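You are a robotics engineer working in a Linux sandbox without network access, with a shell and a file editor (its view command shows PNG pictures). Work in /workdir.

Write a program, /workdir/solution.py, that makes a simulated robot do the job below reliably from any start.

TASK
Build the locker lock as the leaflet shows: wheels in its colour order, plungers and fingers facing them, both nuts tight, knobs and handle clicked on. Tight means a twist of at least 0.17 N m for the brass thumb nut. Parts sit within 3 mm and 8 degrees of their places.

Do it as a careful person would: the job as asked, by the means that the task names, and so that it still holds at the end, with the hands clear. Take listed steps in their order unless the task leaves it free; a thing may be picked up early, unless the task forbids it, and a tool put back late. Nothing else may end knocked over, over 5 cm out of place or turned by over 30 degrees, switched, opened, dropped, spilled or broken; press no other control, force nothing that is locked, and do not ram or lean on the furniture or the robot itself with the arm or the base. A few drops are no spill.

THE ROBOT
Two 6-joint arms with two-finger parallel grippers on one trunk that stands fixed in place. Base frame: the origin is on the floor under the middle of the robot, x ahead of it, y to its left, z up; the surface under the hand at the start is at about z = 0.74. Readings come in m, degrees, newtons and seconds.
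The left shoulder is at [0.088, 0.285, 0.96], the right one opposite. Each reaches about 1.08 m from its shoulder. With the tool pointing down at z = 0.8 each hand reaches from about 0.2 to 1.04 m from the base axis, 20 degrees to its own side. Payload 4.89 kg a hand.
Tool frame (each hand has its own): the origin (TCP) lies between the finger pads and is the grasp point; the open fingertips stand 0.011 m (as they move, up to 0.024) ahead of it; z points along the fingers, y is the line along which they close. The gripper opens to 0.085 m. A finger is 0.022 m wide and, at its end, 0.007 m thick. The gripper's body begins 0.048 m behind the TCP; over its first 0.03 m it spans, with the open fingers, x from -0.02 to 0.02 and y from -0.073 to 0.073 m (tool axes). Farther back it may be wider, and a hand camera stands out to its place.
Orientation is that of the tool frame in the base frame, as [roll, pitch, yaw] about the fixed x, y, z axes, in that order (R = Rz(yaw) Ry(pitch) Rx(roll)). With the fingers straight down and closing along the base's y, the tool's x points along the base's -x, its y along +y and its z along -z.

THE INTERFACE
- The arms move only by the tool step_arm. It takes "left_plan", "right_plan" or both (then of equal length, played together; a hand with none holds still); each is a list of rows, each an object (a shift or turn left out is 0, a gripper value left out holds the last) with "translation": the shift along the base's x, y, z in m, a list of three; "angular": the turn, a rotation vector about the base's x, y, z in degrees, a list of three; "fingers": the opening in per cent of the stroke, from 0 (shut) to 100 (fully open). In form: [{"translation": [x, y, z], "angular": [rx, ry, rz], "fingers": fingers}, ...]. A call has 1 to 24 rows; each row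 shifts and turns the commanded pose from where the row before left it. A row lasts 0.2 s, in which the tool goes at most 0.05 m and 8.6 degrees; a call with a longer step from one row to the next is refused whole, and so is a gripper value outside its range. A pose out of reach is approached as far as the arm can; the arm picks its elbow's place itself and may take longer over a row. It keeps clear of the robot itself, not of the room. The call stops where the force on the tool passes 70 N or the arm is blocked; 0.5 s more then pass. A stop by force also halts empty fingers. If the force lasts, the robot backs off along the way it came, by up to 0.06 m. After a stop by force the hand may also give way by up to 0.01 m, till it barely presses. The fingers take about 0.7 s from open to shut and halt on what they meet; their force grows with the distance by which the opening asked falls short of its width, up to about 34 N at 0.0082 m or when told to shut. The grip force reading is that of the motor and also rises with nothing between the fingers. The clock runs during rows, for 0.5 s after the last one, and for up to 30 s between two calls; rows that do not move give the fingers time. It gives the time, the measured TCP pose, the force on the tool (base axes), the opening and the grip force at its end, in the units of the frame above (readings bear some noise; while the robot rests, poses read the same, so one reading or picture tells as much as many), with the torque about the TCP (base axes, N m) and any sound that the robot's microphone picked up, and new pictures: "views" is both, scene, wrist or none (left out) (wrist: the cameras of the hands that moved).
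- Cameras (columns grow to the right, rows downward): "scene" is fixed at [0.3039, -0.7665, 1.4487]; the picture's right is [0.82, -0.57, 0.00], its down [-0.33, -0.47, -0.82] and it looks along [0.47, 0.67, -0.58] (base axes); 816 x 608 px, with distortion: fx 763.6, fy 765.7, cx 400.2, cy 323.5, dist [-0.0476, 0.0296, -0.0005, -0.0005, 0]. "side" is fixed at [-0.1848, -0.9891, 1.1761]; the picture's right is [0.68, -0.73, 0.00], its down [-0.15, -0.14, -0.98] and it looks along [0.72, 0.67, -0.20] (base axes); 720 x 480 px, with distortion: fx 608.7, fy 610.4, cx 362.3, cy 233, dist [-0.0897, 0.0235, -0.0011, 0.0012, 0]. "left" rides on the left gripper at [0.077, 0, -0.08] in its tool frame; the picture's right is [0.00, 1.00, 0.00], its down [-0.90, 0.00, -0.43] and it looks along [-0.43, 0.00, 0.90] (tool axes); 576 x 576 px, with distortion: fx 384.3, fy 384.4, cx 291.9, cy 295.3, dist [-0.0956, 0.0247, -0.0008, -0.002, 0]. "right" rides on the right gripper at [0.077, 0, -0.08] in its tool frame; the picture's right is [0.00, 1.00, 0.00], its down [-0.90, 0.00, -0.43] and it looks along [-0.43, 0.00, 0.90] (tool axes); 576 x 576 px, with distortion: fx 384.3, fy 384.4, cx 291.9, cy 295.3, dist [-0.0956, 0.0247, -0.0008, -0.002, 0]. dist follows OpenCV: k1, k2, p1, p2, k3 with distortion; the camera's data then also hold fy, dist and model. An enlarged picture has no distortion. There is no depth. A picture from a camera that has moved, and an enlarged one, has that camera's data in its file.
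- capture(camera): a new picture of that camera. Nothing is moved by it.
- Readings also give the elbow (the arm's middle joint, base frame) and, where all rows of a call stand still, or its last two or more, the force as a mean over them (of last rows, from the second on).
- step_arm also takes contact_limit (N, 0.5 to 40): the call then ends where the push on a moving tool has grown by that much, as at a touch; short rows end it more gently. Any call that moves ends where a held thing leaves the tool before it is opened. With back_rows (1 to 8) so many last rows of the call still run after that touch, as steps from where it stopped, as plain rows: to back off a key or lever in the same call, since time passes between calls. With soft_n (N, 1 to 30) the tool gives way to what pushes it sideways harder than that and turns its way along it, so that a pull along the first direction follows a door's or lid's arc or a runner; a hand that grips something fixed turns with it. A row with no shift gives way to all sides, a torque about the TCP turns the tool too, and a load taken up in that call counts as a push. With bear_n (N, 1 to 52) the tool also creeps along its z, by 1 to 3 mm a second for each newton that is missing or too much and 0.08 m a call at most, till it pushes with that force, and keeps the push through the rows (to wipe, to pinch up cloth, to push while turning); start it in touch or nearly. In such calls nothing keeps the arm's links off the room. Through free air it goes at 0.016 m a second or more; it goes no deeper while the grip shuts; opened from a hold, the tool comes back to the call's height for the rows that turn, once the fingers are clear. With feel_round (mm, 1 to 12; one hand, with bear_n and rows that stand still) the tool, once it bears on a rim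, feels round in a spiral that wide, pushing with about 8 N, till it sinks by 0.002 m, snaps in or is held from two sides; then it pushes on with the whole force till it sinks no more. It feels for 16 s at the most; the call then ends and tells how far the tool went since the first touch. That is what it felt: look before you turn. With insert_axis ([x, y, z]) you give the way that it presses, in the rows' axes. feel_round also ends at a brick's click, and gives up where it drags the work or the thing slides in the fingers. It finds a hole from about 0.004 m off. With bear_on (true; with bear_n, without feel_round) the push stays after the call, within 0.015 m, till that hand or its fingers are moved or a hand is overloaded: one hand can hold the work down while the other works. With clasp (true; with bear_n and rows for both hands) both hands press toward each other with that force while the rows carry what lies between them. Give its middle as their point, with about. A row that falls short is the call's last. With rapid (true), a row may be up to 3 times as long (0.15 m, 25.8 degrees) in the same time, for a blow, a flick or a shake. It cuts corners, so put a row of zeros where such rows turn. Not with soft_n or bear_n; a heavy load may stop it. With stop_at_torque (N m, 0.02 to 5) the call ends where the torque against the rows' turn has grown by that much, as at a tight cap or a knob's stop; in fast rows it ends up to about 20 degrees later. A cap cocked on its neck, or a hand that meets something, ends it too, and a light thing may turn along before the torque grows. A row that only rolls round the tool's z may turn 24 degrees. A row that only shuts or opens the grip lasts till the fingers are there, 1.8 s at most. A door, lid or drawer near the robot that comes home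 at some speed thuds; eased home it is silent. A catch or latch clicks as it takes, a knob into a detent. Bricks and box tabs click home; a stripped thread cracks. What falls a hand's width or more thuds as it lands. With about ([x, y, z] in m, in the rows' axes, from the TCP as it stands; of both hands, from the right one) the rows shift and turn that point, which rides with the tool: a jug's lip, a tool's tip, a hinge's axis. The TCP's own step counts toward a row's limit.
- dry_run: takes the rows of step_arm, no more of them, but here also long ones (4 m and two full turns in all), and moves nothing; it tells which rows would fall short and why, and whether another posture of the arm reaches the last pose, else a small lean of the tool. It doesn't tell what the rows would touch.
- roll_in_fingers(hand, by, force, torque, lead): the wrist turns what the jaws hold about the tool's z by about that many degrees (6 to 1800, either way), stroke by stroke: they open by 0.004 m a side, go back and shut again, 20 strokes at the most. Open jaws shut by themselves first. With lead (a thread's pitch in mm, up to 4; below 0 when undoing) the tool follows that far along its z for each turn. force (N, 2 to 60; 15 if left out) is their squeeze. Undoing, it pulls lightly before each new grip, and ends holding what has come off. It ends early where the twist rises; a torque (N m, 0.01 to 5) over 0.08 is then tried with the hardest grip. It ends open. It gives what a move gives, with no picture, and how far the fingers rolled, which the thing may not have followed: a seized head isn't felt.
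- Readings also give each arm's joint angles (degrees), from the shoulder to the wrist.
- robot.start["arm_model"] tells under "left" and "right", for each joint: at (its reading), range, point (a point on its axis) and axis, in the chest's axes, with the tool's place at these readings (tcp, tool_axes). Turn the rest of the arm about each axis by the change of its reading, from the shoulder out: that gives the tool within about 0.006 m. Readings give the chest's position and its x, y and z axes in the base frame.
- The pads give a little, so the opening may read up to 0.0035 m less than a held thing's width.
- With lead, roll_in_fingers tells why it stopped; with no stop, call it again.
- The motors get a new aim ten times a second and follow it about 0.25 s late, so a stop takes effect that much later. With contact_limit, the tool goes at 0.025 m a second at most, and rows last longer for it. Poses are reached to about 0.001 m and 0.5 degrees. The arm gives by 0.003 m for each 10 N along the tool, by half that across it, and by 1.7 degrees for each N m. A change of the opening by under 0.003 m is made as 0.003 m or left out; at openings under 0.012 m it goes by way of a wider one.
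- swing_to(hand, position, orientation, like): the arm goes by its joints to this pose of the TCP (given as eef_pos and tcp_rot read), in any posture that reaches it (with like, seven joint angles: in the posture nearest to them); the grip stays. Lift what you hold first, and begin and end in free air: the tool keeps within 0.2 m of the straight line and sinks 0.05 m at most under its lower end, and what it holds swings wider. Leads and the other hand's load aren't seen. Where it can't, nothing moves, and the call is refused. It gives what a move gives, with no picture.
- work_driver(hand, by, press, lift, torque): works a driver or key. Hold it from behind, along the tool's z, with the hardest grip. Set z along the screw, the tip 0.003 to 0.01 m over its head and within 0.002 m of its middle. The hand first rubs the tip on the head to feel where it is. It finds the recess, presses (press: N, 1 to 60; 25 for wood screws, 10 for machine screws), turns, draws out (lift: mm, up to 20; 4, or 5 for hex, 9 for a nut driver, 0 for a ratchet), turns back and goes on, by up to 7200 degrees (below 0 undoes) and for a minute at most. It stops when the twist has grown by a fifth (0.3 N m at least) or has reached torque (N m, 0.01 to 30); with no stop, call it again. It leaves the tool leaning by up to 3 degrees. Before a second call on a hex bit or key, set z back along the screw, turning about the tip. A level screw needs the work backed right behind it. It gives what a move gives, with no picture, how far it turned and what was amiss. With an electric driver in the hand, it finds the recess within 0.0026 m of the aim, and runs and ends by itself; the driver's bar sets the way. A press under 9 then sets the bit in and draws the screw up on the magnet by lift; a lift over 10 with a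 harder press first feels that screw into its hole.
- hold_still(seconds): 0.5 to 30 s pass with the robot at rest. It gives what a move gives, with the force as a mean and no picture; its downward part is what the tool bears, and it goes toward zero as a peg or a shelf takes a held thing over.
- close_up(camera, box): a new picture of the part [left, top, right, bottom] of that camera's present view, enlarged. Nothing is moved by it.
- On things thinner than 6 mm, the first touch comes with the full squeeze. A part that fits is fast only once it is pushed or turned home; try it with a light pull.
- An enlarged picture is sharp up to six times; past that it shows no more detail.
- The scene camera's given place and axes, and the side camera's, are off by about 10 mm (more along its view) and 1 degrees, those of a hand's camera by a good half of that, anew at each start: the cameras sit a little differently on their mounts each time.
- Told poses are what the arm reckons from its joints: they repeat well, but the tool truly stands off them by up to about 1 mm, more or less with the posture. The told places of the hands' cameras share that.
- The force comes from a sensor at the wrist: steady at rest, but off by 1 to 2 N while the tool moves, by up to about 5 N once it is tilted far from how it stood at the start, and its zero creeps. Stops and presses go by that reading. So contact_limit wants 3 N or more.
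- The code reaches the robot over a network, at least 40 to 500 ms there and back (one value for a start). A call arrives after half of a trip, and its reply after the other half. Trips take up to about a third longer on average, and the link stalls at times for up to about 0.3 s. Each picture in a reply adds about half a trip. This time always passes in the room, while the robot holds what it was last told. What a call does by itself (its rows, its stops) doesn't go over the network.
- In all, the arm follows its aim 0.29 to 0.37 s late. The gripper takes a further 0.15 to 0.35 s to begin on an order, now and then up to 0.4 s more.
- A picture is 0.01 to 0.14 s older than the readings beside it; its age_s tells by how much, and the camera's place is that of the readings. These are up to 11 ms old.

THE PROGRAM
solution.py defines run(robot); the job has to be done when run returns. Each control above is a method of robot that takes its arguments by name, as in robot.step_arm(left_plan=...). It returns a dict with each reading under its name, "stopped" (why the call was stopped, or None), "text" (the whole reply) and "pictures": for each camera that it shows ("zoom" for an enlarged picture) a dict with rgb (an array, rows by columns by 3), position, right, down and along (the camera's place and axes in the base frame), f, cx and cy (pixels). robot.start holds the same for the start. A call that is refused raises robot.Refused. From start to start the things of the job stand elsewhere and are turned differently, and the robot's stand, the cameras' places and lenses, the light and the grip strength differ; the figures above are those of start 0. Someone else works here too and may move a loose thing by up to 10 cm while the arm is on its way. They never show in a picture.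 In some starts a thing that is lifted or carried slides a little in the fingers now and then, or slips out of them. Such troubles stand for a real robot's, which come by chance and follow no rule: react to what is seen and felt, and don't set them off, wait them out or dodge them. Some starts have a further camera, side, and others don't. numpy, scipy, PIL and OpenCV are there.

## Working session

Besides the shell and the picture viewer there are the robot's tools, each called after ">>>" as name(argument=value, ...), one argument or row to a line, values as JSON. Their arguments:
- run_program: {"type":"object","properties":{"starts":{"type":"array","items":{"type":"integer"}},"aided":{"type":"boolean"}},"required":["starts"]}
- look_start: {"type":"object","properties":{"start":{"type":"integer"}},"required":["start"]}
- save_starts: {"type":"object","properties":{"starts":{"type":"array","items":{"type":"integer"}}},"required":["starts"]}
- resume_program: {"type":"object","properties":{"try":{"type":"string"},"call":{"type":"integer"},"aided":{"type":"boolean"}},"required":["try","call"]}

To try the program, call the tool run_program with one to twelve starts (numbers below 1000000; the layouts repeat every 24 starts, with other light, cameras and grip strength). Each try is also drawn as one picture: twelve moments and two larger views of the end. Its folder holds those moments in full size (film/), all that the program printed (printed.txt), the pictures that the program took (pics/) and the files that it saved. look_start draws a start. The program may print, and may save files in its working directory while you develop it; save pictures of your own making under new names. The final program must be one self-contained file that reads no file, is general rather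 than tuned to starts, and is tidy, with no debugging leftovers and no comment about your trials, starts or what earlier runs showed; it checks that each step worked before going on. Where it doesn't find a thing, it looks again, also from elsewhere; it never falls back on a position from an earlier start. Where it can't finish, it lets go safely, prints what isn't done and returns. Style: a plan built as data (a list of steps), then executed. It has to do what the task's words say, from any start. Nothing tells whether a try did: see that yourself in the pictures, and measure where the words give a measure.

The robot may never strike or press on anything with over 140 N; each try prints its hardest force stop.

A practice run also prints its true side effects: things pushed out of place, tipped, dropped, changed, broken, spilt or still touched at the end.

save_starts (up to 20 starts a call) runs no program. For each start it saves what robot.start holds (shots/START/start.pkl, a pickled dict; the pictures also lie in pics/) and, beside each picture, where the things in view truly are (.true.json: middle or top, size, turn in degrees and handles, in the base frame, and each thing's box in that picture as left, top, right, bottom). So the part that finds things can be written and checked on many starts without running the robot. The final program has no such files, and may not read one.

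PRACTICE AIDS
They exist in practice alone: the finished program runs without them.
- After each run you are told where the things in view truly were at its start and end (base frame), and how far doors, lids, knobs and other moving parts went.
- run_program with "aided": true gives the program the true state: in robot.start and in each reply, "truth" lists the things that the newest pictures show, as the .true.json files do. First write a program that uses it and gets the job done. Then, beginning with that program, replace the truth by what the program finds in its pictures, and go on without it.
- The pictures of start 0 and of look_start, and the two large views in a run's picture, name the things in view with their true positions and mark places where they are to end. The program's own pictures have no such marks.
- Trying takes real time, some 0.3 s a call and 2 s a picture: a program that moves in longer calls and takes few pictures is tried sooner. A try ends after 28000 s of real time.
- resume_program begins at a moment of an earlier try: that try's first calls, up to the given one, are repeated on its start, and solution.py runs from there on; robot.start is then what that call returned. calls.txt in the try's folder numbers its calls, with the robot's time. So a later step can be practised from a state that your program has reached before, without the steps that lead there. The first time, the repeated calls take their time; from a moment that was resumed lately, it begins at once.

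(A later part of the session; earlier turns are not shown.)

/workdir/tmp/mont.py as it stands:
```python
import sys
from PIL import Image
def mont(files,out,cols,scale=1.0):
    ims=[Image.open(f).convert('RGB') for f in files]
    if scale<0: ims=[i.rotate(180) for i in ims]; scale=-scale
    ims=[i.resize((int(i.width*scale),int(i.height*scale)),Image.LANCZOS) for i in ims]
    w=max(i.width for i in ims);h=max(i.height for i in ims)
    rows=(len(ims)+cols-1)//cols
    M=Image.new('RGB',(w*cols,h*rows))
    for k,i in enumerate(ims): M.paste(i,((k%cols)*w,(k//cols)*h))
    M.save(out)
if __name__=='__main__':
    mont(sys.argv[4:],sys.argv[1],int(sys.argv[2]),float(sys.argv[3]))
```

View /workdir/tmp/m1.png

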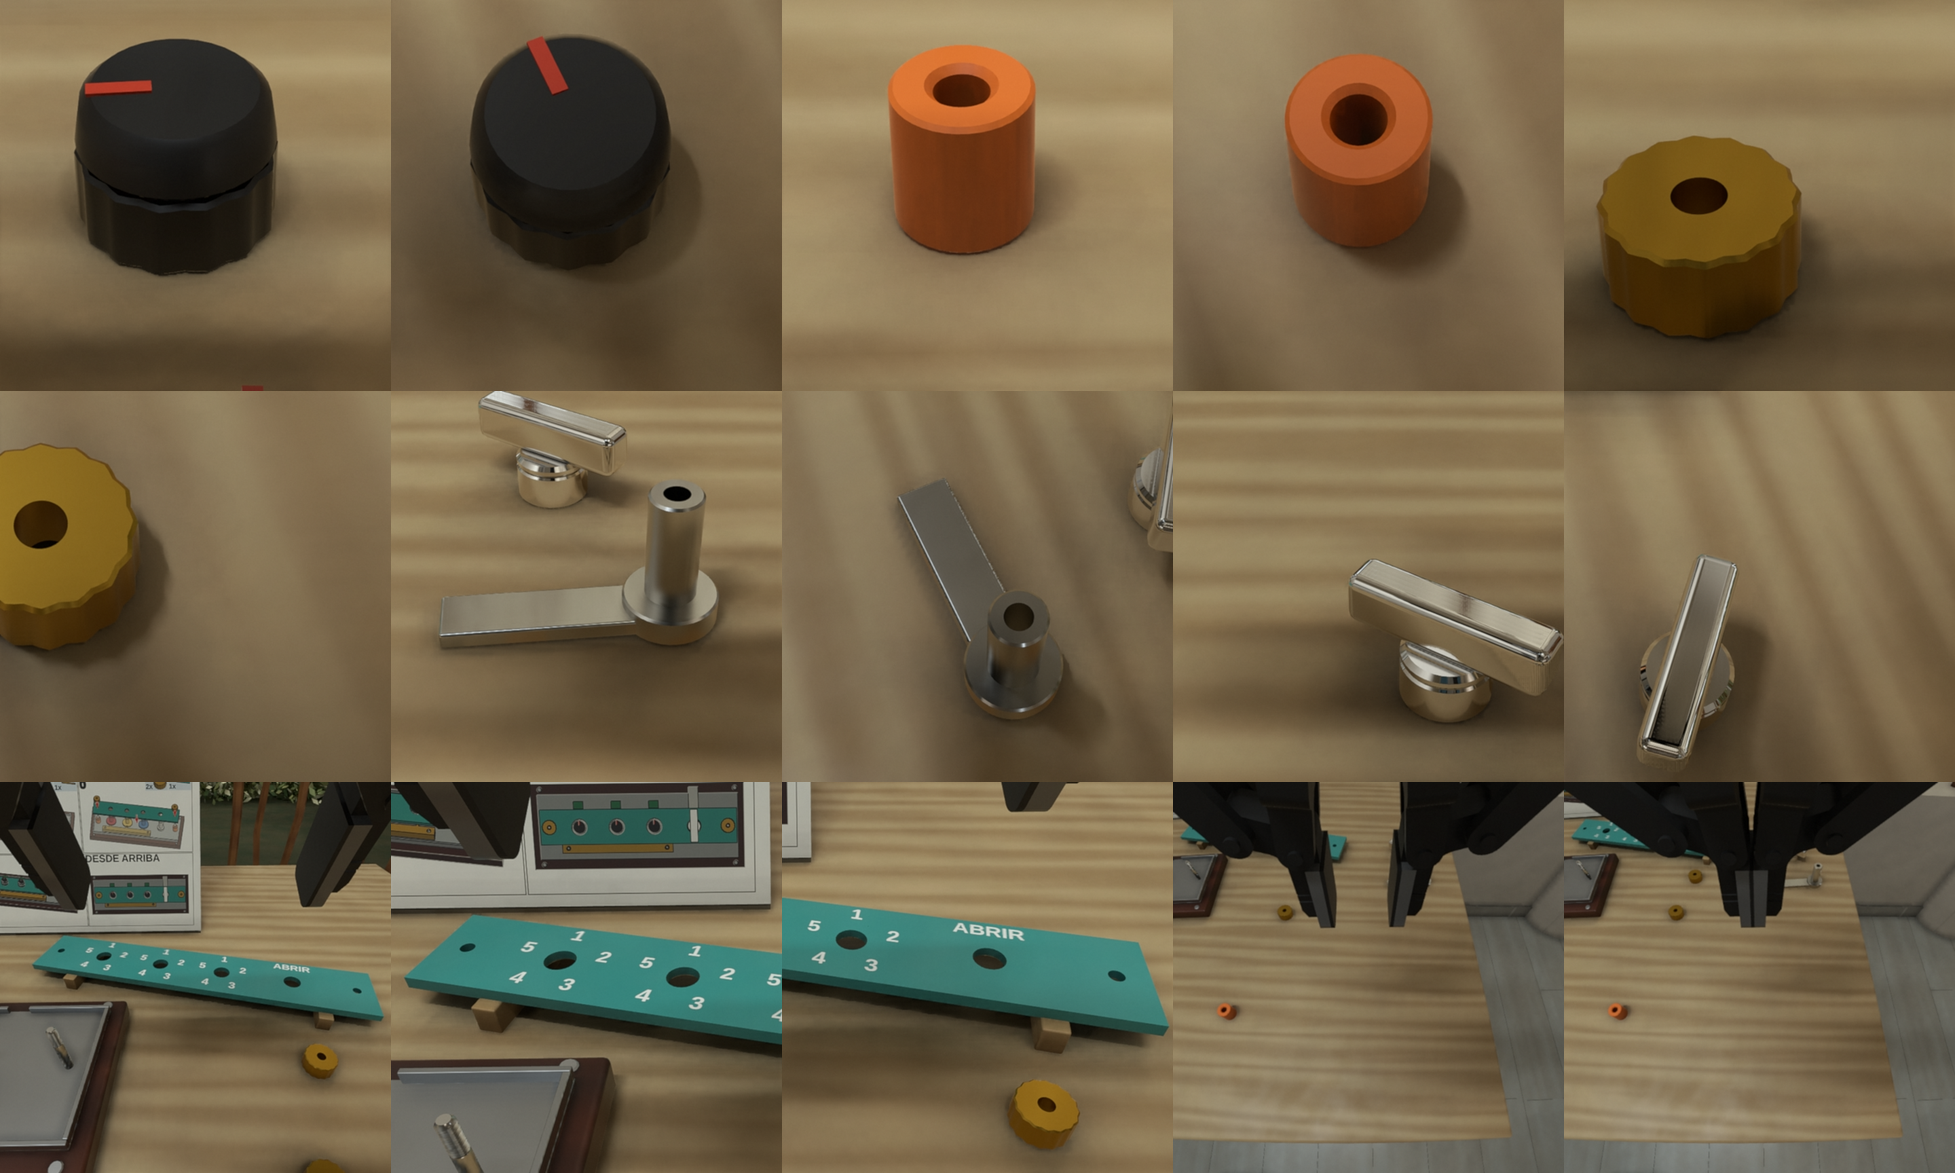

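View /workdir/tmp/m2.png

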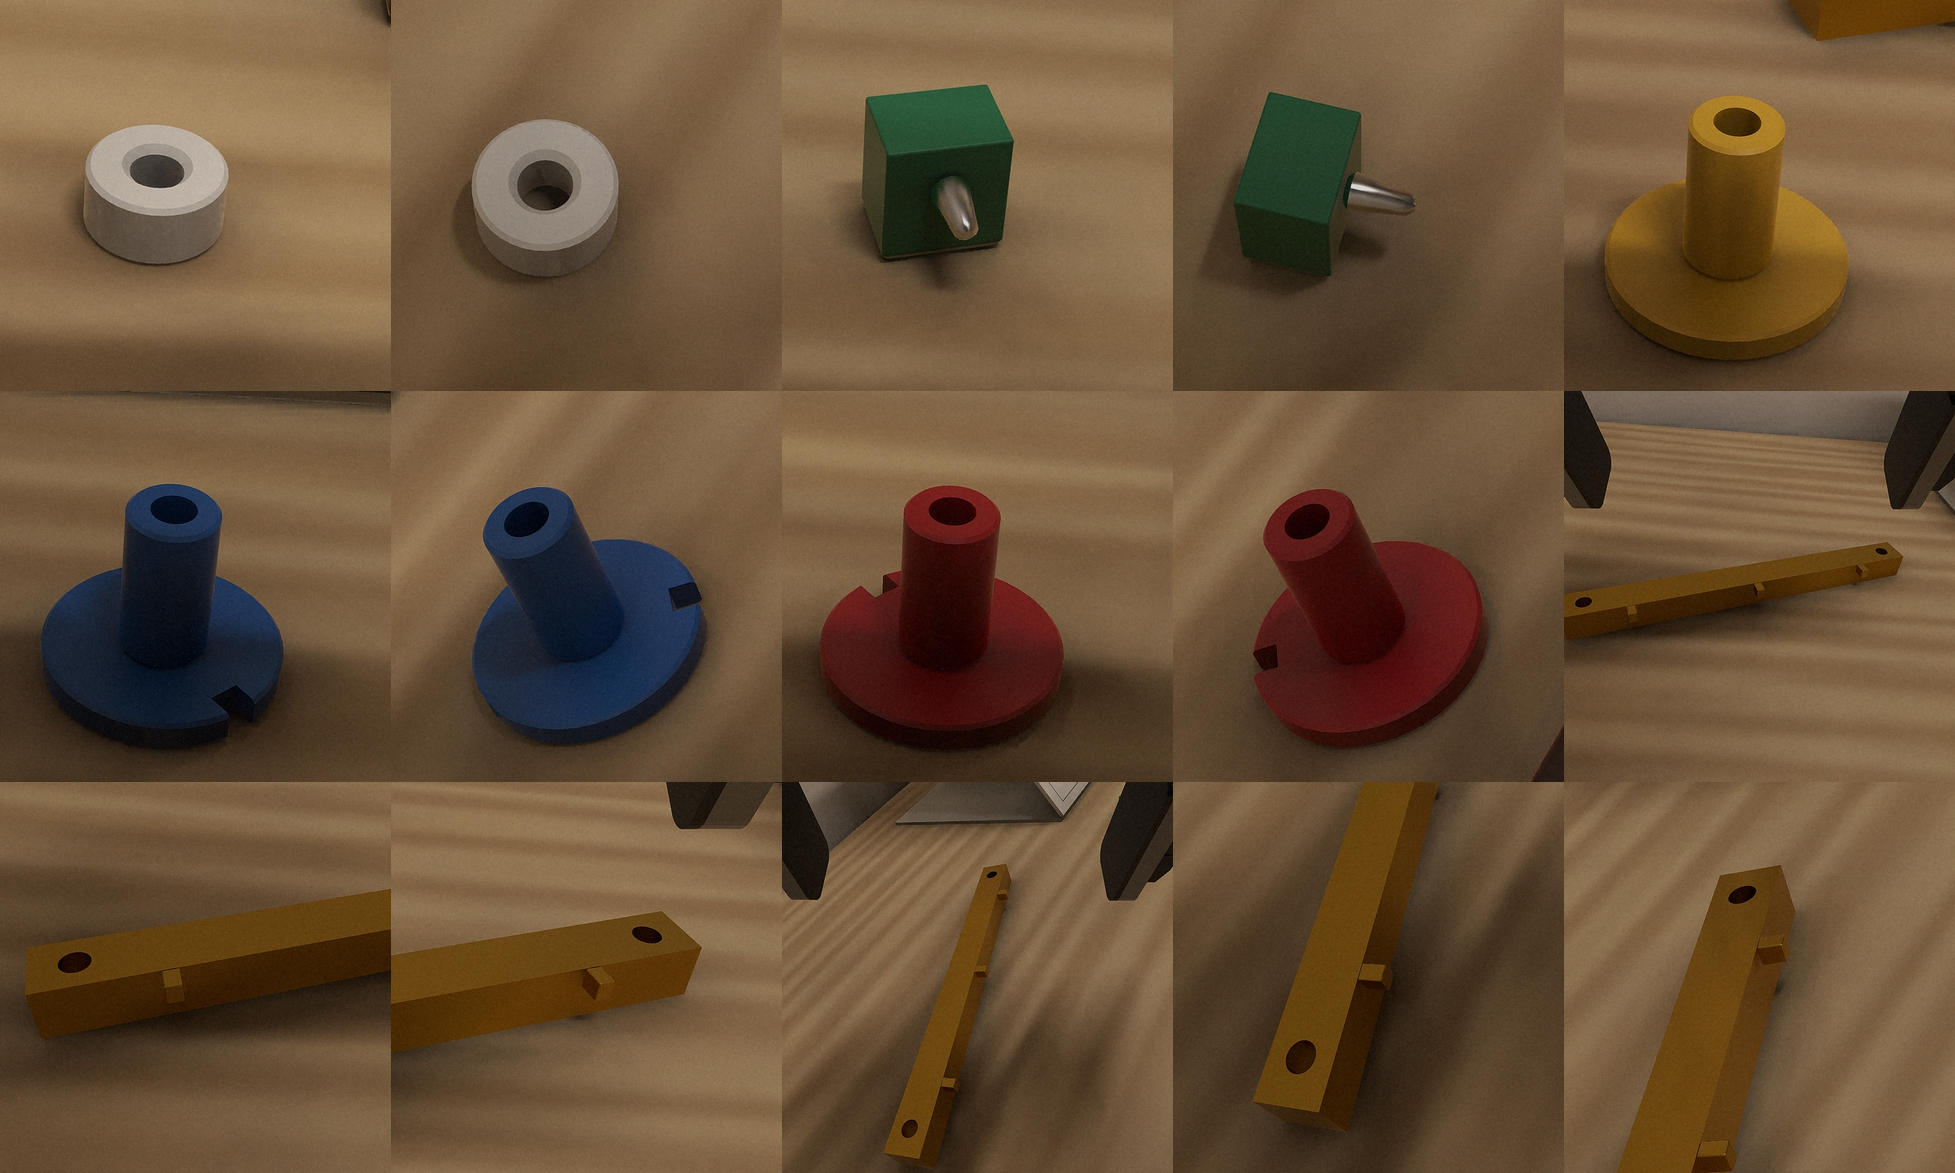

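```bash
cd /workdir; df -h . | tail -1; python3 - <<'E'
import re,json,glob,numpy as np
from scipy.spatial.transform import Rotation as Rot
np.set_printoptions(precision=2,suppress=True,linewidth=200)
P=[]
for l in open('runs/005_start24/printed.txt'):
    m=re.search(r' ([lr]) [\d.]+ (\[.*?\]) (\[.*?\]) F',l)
    if m: P.append((m[1],np.array(eval(m[2])),Rot.from_euler('xyz',eval(m[3]),degrees=True)))
N=Rot.from_matrix(np.array([[0,1,0],[-0.9023,0,-0.4311],[-0.4311,0,0.9023]]).T)
out=[];prev=None
for f in sorted(glob.glob('runs/005_start24/pics/*.json')):
    if 'true' in f or 'scene' in f or 'side' in f or '000_' in f: continue
    j=json.load(open(f)); c=np.array(j['position']); Rc=Rot.from_matrix(np.array([j['right'],j['down'],j['along']]).T)
    h,p,R=min(P,key=lambda a:np.linalg.norm(a[1]+a[2].apply([0.077,0,-0.08])-c))
    out.append(np.r_[R.inv().apply(c-p)*1000,(R.inv()*Rc*N.inv()).as_rotvec(degrees=True)])
    if len(out) in range(8,22): print(f[-14:],h,out[-1],j['f'],j['cx'],j['age_s'])
out=np.array(out);print(out.mean(0),out.std(0))
E
cd runs/005_start24/pics; python3 ../../../tmp/mont.py ../../../tmp/m1.png 3 1 02{3,4,5}_zoom.png 03{2,3,4}_zoom.png
```

```text
/dev/vda        252G  1.6G   80G   2% /
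005_right.json r [ 77.96   0.15 -80.64   0.07   0.12  -0.  ] 384.3 291.9 0.033
022_right.json r [ 77.9   -0.04 -80.36   0.05   0.1   -0.06] 384.3 291.9 0.026
/023_zoom.json r [ 78.1   -0.29 -81.26   0.03  -0.01  -0.03] 920.2 678.8 0.036
/024_zoom.json r [ 77.31  -0.15 -81.26  -0.01  -0.01  -0.01] 1027.9 286.9 0.046
/025_zoom.json r [ 77.28  -0.37 -80.76  -0.01   0.02   0.  ] 1037.9 -106.2 0.033
026_right.json r [ 76.81   0.79 -80.51  -0.03   0.15  -0.06] 384.3 291.9 0.026
/028_zoom.json r [ 76.91   0.69 -80.21  -0.04   0.16  -0.01] 787.8 361.1 0.036
/029_zoom.json r [ 76.93   0.88 -80.32  -0.02   0.16   0.03] 1028.3 289.7 0.047
/030_zoom.json r [ 76.82   0.8  -80.31  -0.02   0.16   0.05] 1195.3 218.4 0.023
031_right.json r [ 76.07   0.47 -80.8   -0.09   0.03  -0.08] 384.3 291.9 0.05
/032_zoom.json r [ 76.43   0.67 -80.29  -0.14  -0.    -0.02] 792.4 -21.0 0.027
/033_zoom.json r [ 76.3    0.63 -80.4   -0.14   0.01   0.01] 1028.3 289.6 0.037
/034_zoom.json r [ 76.44   0.64 -80.38  -0.15   0.     0.03] 1184.9 603.5 0.024
037_right.json r [ 77.69  -0.78 -80.7    0.1    0.09  -0.1 ] 384.3 291.9 0.039
[ 77.27   0.22 -80.39   0.03   0.07  -0.06] [0.45 0.5  0.36 0.07 0.05 0.06]
```

View /workdir/tmp/m1.png

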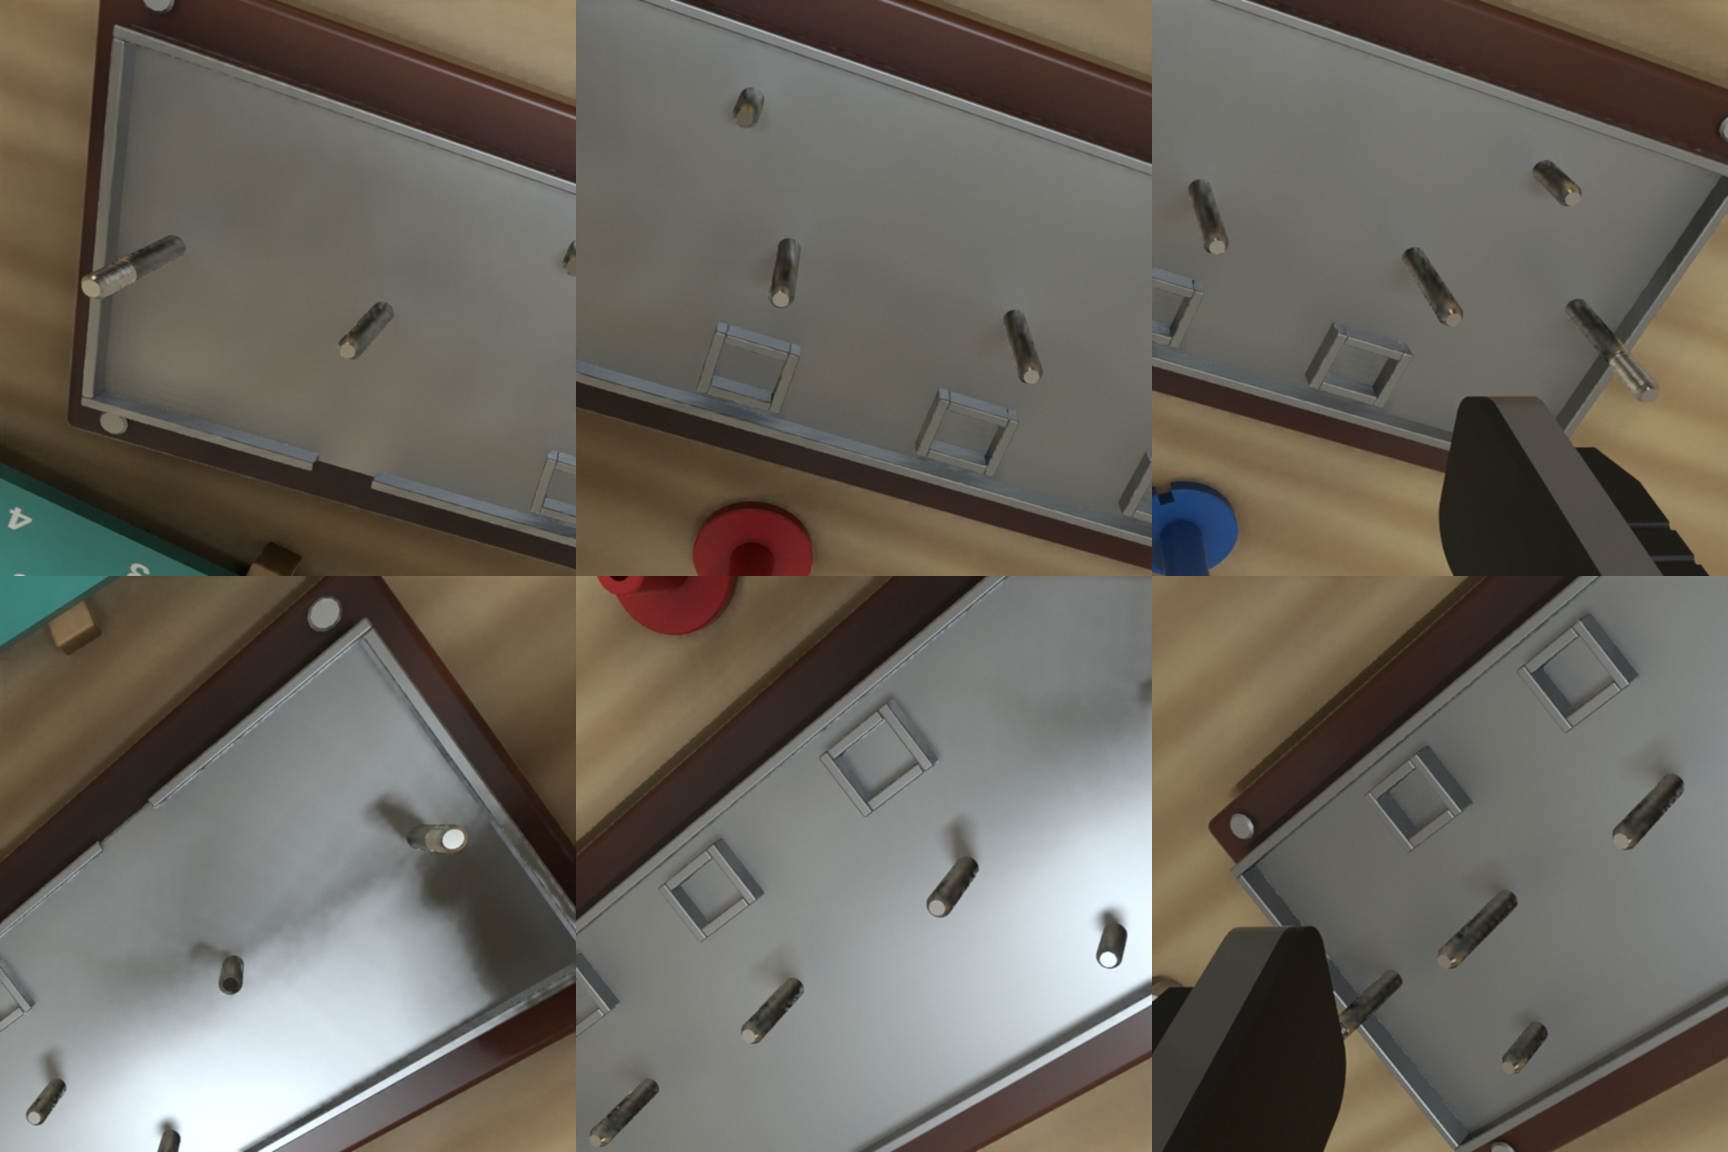

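```bash
cd /workdir; mkdir -p src; cat > src/a_geom.py <<'E'
"""Builds the locker lock from its loose parts, with the two hand cameras and the wrist force sensors.

Lengths are in millimetres and angles in degrees; metres appear only where the robot is spoken to.
"""
import itertools
from dataclasses import dataclass, field

import cv2
import numpy as np
from scipy import ndimage
from scipy.optimize import linear_sum_assignment
from scipy.spatial.transform import Rotation

TABLE_Z = 740.0
UP = np.array([0.0, 0.0, 1.0])


# ---------------------------------------------------------------- poses

def turn(rotvec):
    return cv2.Rodrigues(np.radians(np.asarray(rotvec, float)))[0]


def turn_of(rotation):
    return Rotation.from_matrix(rotation[:3, :3]).as_rotvec(degrees=True)


def pose(position=(0, 0, 0), rotation=None):
    out = np.eye(4)
    out[:3, 3] = position
    if rotation is not None:
        out[:3, :3] = rotation
    return out


def flat(x, y, z, yaw=0.0):
    return pose((x, y, z), turn((0, 0, yaw)))


def inverse(t):
    return pose(-t[:3, :3].T @ t[:3, 3], t[:3, :3].T)


def apply(t, points):
    return np.asarray(points, float) @ t[:3, :3].T + t[:3, 3]


def shifted(t, by):
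    return pose(t[:3, 3] + by, t[:3, :3])


def raised(t, by):
    return shifted(t, by * UP)


def nudged(t, x):
    """The pose t, shifted by x[:3] and turned about its own origin by x[3:], both in the outer axes."""
    return pose(t[:3, 3] + x[:3], turn(x[3:6]) @ t[:3, :3])


def yaw_of(t):
    return np.degrees(np.arctan2(t[1, 0] - t[0, 1], t[0, 0] + t[1, 1]))


def lean_of(t):
    return np.degrees(np.arccos(np.clip(t[2, 2], -1, 1)))


def wrap(angle):
    return (angle + 180.0) % 360.0 - 180.0


def heading(angle):
    return np.array([np.cos(np.radians(angle)), np.sin(np.radians(angle)), 0.0])


def bearing(v):
    return np.degrees(np.arctan2(v[1], v[0]))


def apart(a, b):
    """Level distance between two poses."""
    return np.linalg.norm(a[:2, 3] - b[:2, 3])


# ---------------------------------------------------------------- shapes

def circle(x, y, z, r, step):
    a = np.linspace(0, 2 * np.pi, max(12, int(2 * np.pi * r / step)), endpoint=False)
    c, s = np.cos(a), np.sin(a)
    return np.column_stack([x + r * c, y + r * s, z + 0 * a, -s, c, 0 * a])


def segment(a, b, step):
    a, b = np.asarray(a, float), np.asarray(b, float)
    length = np.linalg.norm(b - a)
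    n = max(1, int(min(length, 8 * np.sqrt(length)) / step))
    t = (np.arange(n)[:, None] + 0.5) / n
    return np.hstack([a + t * (b - a), np.tile((b - a) / length, (n, 1))])


class Lathe:
    """A round solid about an upright axis; its profile lists (radius, height) from the foot up."""

    def __init__(self, profile, x=0.0, y=0.0):
        self.r, self.z = np.array(profile, float).T
        self.x, self.y = x, y
        self.low = np.array([x - self.r.max(), y - self.r.max(), self.z[0]])
        self.high = np.array([x + self.r.max(), y + self.r.max(), self.z[-1]])

    def distance(self, p):
        out = np.hypot(p[..., 0] - self.x, p[..., 1] - self.y) - np.interp(p[..., 2], self.z, self.r)
        return np.maximum(out, np.maximum(self.z[0] - p[..., 2], p[..., 2] - self.z[-1]))

    def edges(self, eye, step):
        out = [circle(self.x, self.y, z, r, step) for r, z in zip(self.r, self.z)]
        away, towards = np.hypot(eye[0] - self.x, eye[1] - self.y), bearing(eye[:2] - (self.x, self.y))
        for r0, r1, z0, z1 in zip(self.r, self.r[1:], self.z, self.z[1:]):
            cos = (r0 + (r1 - r0) * (eye[2] - z0) / (z1 - z0)) / max(away, 1e-6)
            if abs(cos) < 1 and z1 - z0 > 1.5:
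                for side in (-1, 1):
                    d = heading(towards + side * np.degrees(np.arccos(cos)))
                    out.append(segment(r0 * d + (self.x, self.y, z0), r1 * d + (self.x, self.y, z1), step))
        return out


class Block:
    """A box along the axes, given by its three spans."""

    def __init__(self, xs, ys, zs):
        self.low, self.high = np.sort(np.array([xs, ys, zs], float), axis=1).T

    def distance(self, p):
        return np.maximum(self.low - p, p - self.high).max(-1)

    def edges(self, eye, step):
        corners = list(itertools.product(*zip(self.low, self.high)))
        return [segment(corners[i], corners[i | bit], step) for i in range(8) for bit in (1, 2, 4) if not i & bit]


class Shape:
    """Solids, with the round holes (x, y, z, radius) and straight lines that show on them."""

    SIGHT = np.r_[0.5, 1.0, 1.7, 2.5:20:1.5, 20:70:3.0]

    def __init__(self, solids, holes=(), lines=()):
        self.solids, self.holes, self.lines = solids, holes, lines
        self.low = np.min([s.low for s in solids], axis=0)
        self.high = np.max([s.high for s in solids], axis=0)
        self.middle = (self.low + self.high) / 2
        self.radius = np.linalg.norm(self.high - self.low) / 2

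    def distance(self, p):
        return np.min([s.distance(p) for s in self.solids], axis=0)

    def edges(self, eye, step):
        """Rows of (point, direction) along every edge, hidden or not."""
        out = [e for s in self.solids for e in s.edges(eye, step)]
        return np.vstack(out + [circle(*h, step) for h in self.holes] + [segment(a, b, step) for a, b in self.lines])

    def hides(self, points, eye, margin=-0.05):
        """Which of the points lie behind this shape, as seen from the eye."""
        rays = eye - points
        rays /= np.linalg.norm(rays, axis=1, keepdims=True)
        slope = 1 / np.where(np.abs(rays) < 1e-9, 1e-9, rays)
        hidden = np.zeros(len(points), bool)
        for s in self.solids:
            a, b = (s.low - margin - points) * slope, (s.high + margin - points) * slope
            near, far = np.maximum(np.minimum(a, b).max(1), 0), np.maximum(a, b).min(1)
            hit = np.flatnonzero((near < far) & ~hidden)
            if isinstance(s, Lathe) and len(hit):
                along = np.linspace(near[hit], far[hit], 16).T[..., None]
                hit = hit[s.distance(points[hit, None] + along * rays[hit, None]).min(1) < margin]
            hidden[hit] = True
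        return hidden
E
sed -i '/SIGHT = /,+1d' src/a_geom.py
cat > src/c_vision.py <<'E'


# ---------------------------------------------------------------- fitting shapes to pictures

class View:
    """A picture as a pinhole camera. `told` is the camera's place as reported, `mount` its correction."""

    def __init__(self, picture, mount=None):
        self.k = np.array([[picture["f"], 0, picture["cx"]], [0, picture.get("fy", picture["f"]), picture["cy"]],
                           [0, 0, 1.0]])
        self.rgb = np.ascontiguousarray(picture["rgb"][..., :3], np.uint8)
        if picture.get("dist") is not None:
            self.rgb = cv2.undistort(self.rgb, self.k, np.asarray(picture["dist"], float))
        axes = np.column_stack([picture["right"], picture["down"], picture["along"]])
        self.told = pose(1000 * np.asarray(picture["position"]), Rotation.from_matrix(axes).as_matrix())
        self.camera = self.told if mount is None else self.told @ mount
        self.screens = []
        self._slopes = {}

    def pixels(self, in_camera):
        q = in_camera @ self.k.T
        return q[..., :2] / np.maximum(q[..., 2:], 1.0)

    def project(self, points):
        return self.pixels(apply(inverse(self.camera), points))

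    def on_level(self, uv, z):
        """Where the rays of these pixels meet the level z."""
        uv = np.asarray(uv, float)
        rays = np.concatenate([uv, np.ones_like(uv[..., :1])], -1) @ (self.camera[:3, :3] @ np.linalg.inv(self.k)).T
        return self.camera[:3, 3] + rays * (z - self.camera[2, 3]) / np.minimum(rays[..., 2:], -1e-3)

    def scale(self, point):
        """Pixels to the millimetre at a point."""
        return self.k[0, 0] / max(apply(inverse(self.camera), point)[2], 20.0)

    def shows(self, uv, border=3):
        size = np.array(self.rgb.shape[1::-1])
        return ((uv > border) & (uv < size - 1 - border)).all(-1)

    def screened(self, points, screens=(), margin=0.8):
        """Which points the hand, or any of the given (shape, pose) pairs, keeps from view."""
        hidden = np.zeros(len(points), bool)
        for shape, at in [*self.screens, *screens]:
            back = inverse(at)
            hidden |= shape.hides(apply(back, points), apply(back, self.camera[:3, 3]), margin)
        return hidden

    def colours(self, points):
        return sample(self.rgb, self.project(points)).astype(float)

    def slopes(self, blur):
        """Contrast across columns and across rows, for each colour, at this blur in pixels."""
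        if blur not in self._slopes:
            soft = cv2.GaussianBlur(np.log(self.rgb.astype(np.float32) + 25), (0, 0), blur)
            gain = 2.5 * np.hypot(blur, 0.8) / 8
            self._slopes[blur] = (gain * cv2.Sobel(soft, -1, 1, 0), gain * cv2.Sobel(soft, -1, 0, 1))
        return self._slopes[blur]

    def contrast(self, uv, normals, blur):
        gx, gy = self.slopes(blur)
        return np.linalg.norm(sample(gx, uv) * normals[..., :1] + sample(gy, uv) * normals[..., 1:], axis=-1)

    def outline(self, shape, in_camera, step, screens=()):
        """The shape's edge points that are in view: in its own frame, as pixels, and their normals there."""
        eye = inverse(in_camera)[:3, 3]
        edges = shape.edges(eye, step)
        edges = edges[self.shows(self.pixels(apply(in_camera, edges[:, :3])))]
        edges = edges[~shape.hides(edges[:, :3], eye)]
        edges = edges[~self.screened(apply(self.camera @ in_camera, edges[:, :3]), screens)]
        uv = self.pixels(apply(in_camera, edges[:, :3]))
        along = self.pixels(apply(in_camera, edges[:, :3] + 0.05 * edges[:, 3:])) - uv
        return edges[:, :3], uv, along[:, ::-1] * (1, -1) / (np.linalg.norm(along, axis=1, keepdims=True) + 1e-9)

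    def support(self, shape, at, screens=(), step=1.0):
        """The share of the shape's outline, from 0 to 1, under which the picture has an edge."""
        _, uv, normals = self.outline(shape, inverse(self.camera) @ at, step, screens)
        if len(uv) < 12:
            return 0.0
        reach = max(1.0, 0.25 * self.scale(apply(at, shape.middle)))
        spots = uv[:, None] + np.linspace(-reach, reach, 5)[:, None] * normals[:, None]
        across = self.contrast(spots, normals[:, None], 1.0)
        along = self.contrast(spots, normals[:, None, ::-1] * (1, -1), 1.0)
        return float(np.clip(((across - 1.5 * along).max(1) - 0.04) / EDGE, 0, 1).mean())


EDGE = 0.12


def sample(image, uv):
    spots = np.asarray(uv, np.float32).reshape(-1, 2)
    rows = np.pad(spots, ((0, -len(spots) % 256 + 256), (0, 0))).reshape(-1, 256, 2)
    out = cv2.remap(image, rows, None, cv2.INTER_LINEAR, borderMode=cv2.BORDER_REPLICATE)
    return out.reshape(-1, *image.shape[2:])[:len(spots)].reshape(*np.shape(uv)[:-1], *image.shape[2:])


def nearest_edges(view, uv, normals, reach):
    """For each outline point: how far along its normal the likeliest edge lies, and how clear that is."""
    blur = 1.0 if reach < 5 else 2.0
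    steps = np.linspace(-2 * reach, 2 * reach, 2 * int(3 * reach / blur) + 3)
    c = view.contrast(uv[:, None] + steps[:, None] * normals[:, None], normals[:, None], blur)
    before, here, after = c[:, :-2], c[:, 1:-1], c[:, 2:]
    merit = (here >= before) * (here > after) * here ** 2 / (here ** 2 + EDGE ** 2)
    best = np.arange(len(c)), (merit * np.exp(-0.5 * (steps[1:-1] / reach) ** 2)).argmax(1)
    between = 0.5 * (after - before)[best] / np.maximum((2 * here - before - after)[best], 1e-6)
    return steps[best[1] + 1] + np.clip(between, -1, 1) * (steps[1] - steps[0]), merit[best]


def fit(sights, placed, spread, reaches):
    """Finds the unknowns x that lay outlines on their edges.

    sights: (view, shape, step, screens) each. placed(x): each shape's pose in its view's camera.
    spread: how far each unknown may be from zero. reaches: how far to look for edges, round by round.
    """
    spread = np.asarray(spread, float)
    x, free = np.zeros(len(spread)), np.flatnonzero(spread)
    for reach in reaches:
        poses = placed(x)
        trials = [placed(x + 0.01 * np.eye(len(x))[i]) for i in free]
        parts = []
        for n, (view, shape, step, screens) in enumerate(sights):
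            points, uv, normals = view.outline(shape, poses[n], step, screens)
            if len(points) >= 8:
                pixels = max(1.2, reach * view.k[0, 0] / np.median(apply(poses[n], points)[:, 2]))
                off, clear = nearest_edges(view, uv, normals, pixels)
                moves = [((view.pixels(apply(t[n], points)) - uv) * normals).sum(1) / 0.01 for t in trials]
                parts.append(np.column_stack([clear, np.column_stack([off, *moves]) / pixels]))
        if not parts:
            break
        table = np.vstack(parts)
        clear, off, moves = table[:, 0], table[:, 1], table[:, 2:]
        change = np.zeros(len(free))
        for width in (1.5, 0.8, 0.5, 0.5):
            weighted = moves.T * clear / (1 + ((off - moves @ change) / width) ** 2)
            change = np.linalg.solve(weighted @ moves + np.diag(spread[free] ** -2),
                                     weighted @ off - x[free] * spread[free] ** -2)
        x[free] += change
    return x


def refine(view, shape, at, spread, reaches=(1.0, 0.6, 0.35, 0.2, 0.2), screens=(), step=1.0):
    """The pose near `at` that fits best; spread gives the freedom along and about the base's x, y, z."""
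    back = inverse(view.camera)
    return nudged(at, fit([(view, shape, step, screens)], lambda x: [back @ nudged(at, x)], spread, reaches))
E
cat > dev/common.py <<'E'
import sys,json,glob,os,pickle
import numpy as np, cv2
from PIL import Image
np.set_printoptions(precision=2,suppress=True,linewidth=200)
def load_src(pat='*'):
    g={'__name__':'sol'}
    import types
    m=types.ModuleType('sol'); sys.modules['sol']=m
    src=''.join(open(f).read() for f in sorted(glob.glob('/workdir/src/[a-z]_%s.py'%pat)))
    open('/workdir/tmp/_sol.py','w').write(src)
    exec(compile(src,'/workdir/tmp/_sol.py','exec'),m.__dict__)
    return m
S=load_src()
globals().update({k:v for k,v in S.__dict__.items() if not k.startswith('__')})
def pic(f):
    j=json.load(open(f[:-4]+'.json')); j['rgb']=np.array(Image.open(f).convert('RGB')); return j
def draw(view,items,img=None,step=1.0,screens=(),gain=1.3,col=(0,255,0)):
    img=np.clip(view.rgb*gain,0,255).astype(np.uint8) if img is None else img
    for shape,at in items:
        _,uv,n=view.outline(shape,inverse(view.camera)@at,step,screens)
        for u,v in np.round(uv).astype(int): img[v,u]=col
    return img
def grid(ims,out,cols,scale=1):
    h=max(i.shape[0] for i in ims);w=max(i.shape[1] for i in ims)
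    M=np.zeros((h*((len(ims)+cols-1)//cols),w*cols,3),np.uint8)
    for k,i in enumerate(ims): M[k//cols*h:k//cols*h+i.shape[0],k%cols*w:k%cols*w+i.shape[1]]=i if i.ndim==3 else i[...,None]
    if scale!=1: M=cv2.resize(M,None,fx=scale,fy=scale,interpolation=cv2.INTER_AREA)
    Image.fromarray(M).save(out)
def tri(obs):
    A=np.zeros((3,3));b=np.zeros(3)
    for v,uv in obs:
        o=v.camera[:3,3]; d=v.camera[:3,:3]@np.linalg.inv(v.k)@[uv[0],uv[1],1]; d/=np.linalg.norm(d)
        M=np.eye(3)-np.outer(d,d);A+=M;b+=M@o
    return np.linalg.solve(A,b)
E
cat > dev/g1.py <<'E'
from common import *
from scipy.optimize import least_squares
V={n:View(pic('/workdir/runs/005_start24/pics/%03d_zoom.png'%n)) for n in (23,24,25,32,33,34)}
O={23:(0,0),24:(576,0),25:(1152,0),32:(0,576),33:(576,576),34:(1152,576)}
pts={'studR_top':[(23,91,286),(32,453,838)],'studR_bot':[(23,175,246),(32,419,836)],
'cam_top':[(23,347,351),(32,230,983)],'cam_bot':[(23,383,312),(32,233,966)],
'w3_top':[(24,781,299),(33,937,907)],'w3_bot':[(24,789,249),(33,966,868)],
'w2_top':[(24,1031,376),(33,750,1036)],'w2_bot':[(24,1016,320),(33,791,989)],
'w1_top':[(25,1453,319),(34,1445,961)],'w1_bot':[(25,1414,258),(34,1505,901)],
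'f1_top':[(25,1573,199),(34,1509,1070)],'f1_bot':[(25,1546,172),(34,1535,1033)],
'f2_top':[(24,745,118),(33,1108,959)],'f2_bot':[(24,751,100),(33,1114,936)],
'screw_farR':[(23,113,423),(32,324,613)],'rim_farR_top':[(23,83,408),(32,366,621)],
'gapR_in_top':[(23,314,463),(32,155,807)],'gapL_in_top':[(23,374,481),(32,102,851)],
's3_near_R_top':[(24,715,330),(33,935,767)],'s3_near_L_top':[(24,799,352),(33,866,815)],
}
def solve(x):
    for v in V.values(): v.camera=v.told@nudged(np.eye(4),x)
    P={k:tri([(V[n],(u-O[n][0],w-O[n][1])) for n,u,w in o]) for k,o in pts.items()}
    r=np.concatenate([V[n].project(P[k])-(u-O[n][0],w-O[n][1]) for k,o in pts.items() for n,u,w in o])
    return P,np.r_[r,x/[3,3,3,.3,.3,.3]]
x=least_squares(lambda x:solve(x)[1],np.zeros(6)).x
P,r=solve(x);print(x,r.std())
d=P['studR_bot']-P['w1_bot'];B=flat(*P['w2_bot'][:2],740,bearing(d));print(B[:3,3],bearing(d))
for k,p in P.items(): print(k,apply(inverse(B),p))
zf=P['w2_bot'][2]
def at(n,u,w,z): return apply(inverse(B),V[n].on_level((u-O[n][0],w-O[n][1]),z))
print('studL bot',at(25,1578,310,zf))
zr=P['rim_farR_top'][2]
print('rim near R top outer',at(23,114,27,zr),'rim far L top',at(34,1232,875,zr),'near L',at(34,1403,1150,zr))
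zs=P['screw_farR'][2]
print('screw',at(34,1242,826,zs),at(23,159,-3,zs))
print('plinth',at(23,68,425,zs-1),at(34,1207,826,zs-1),at(24,1152,158,zs-1),at(24,672,0,zs-1))
z=P['s3_near_R_top'][2]
print('sock',at(33,889,707,z),at(33,821,759,z),at(33,887,721,z),at(33,836,759,z),at(33,869,799,z),at(33,919,763,z))
E
cd dev; python3 g1.py
```

```text
[-4.66 -0.66  0.45 -0.01  0.24  0.15] 0.5402725347026511
[847.41  61.04 740.  ] -89.20683448013997
studR_top [173.67   0.05  73.46]
studR_bot [173.04   0.19  38.72]
cam_top [120.8    0.38  66.67]
cam_bot [120.5    0.02  39.68]
w3_top [58.47  0.07 66.35]
w3_bot [58.47  0.01 39.3 ]
w2_top [ 0.67 -0.12 67.07]
w2_bot [ 0.    0.   39.69]
w1_top [-57.48   0.11  67.14]
w1_bot [-57.34   0.19  40.43]
f1_top [-75.24 -32.05  55.69]
f1_bot [-76.06 -31.65  40.77]
f2_top [ 77.18 -31.89  53.68]
f2_bot [ 77.21 -31.98  39.92]
screw_farR [183.96  56.13  38.21]
rim_farR_top [187.51  47.75  47.47]
gapR_in_top [128.83  46.1   44.95]
gapL_in_top [112.05  45.89  45.91]
s3_near_R_top [69.5  23.44 45.17]
s3_near_L_top [48.12 24.1  42.79]
studL bot [-104.98    0.74   39.69]
rim near R top outer [186.82 -48.82  47.47] rim far L top [-116.94   47.03   47.47] near L [-132.23  -38.39   47.47]
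screw [-113.67   56.04   38.21] [182.6  -56.39  38.21]
plinth [196.05  61.43  37.21] [-125.03   62.27   37.21] [-14.18 -48.14  37.21] [ 99.6  -46.83  37.21]
sock [69.52 40.27 45.17] [48.65 40.84 45.17] [67.14 38.12 45.17] [51.65 38.66 45.17] [52.08 26.74 45.17] [67.11 26.3  45.17]
```

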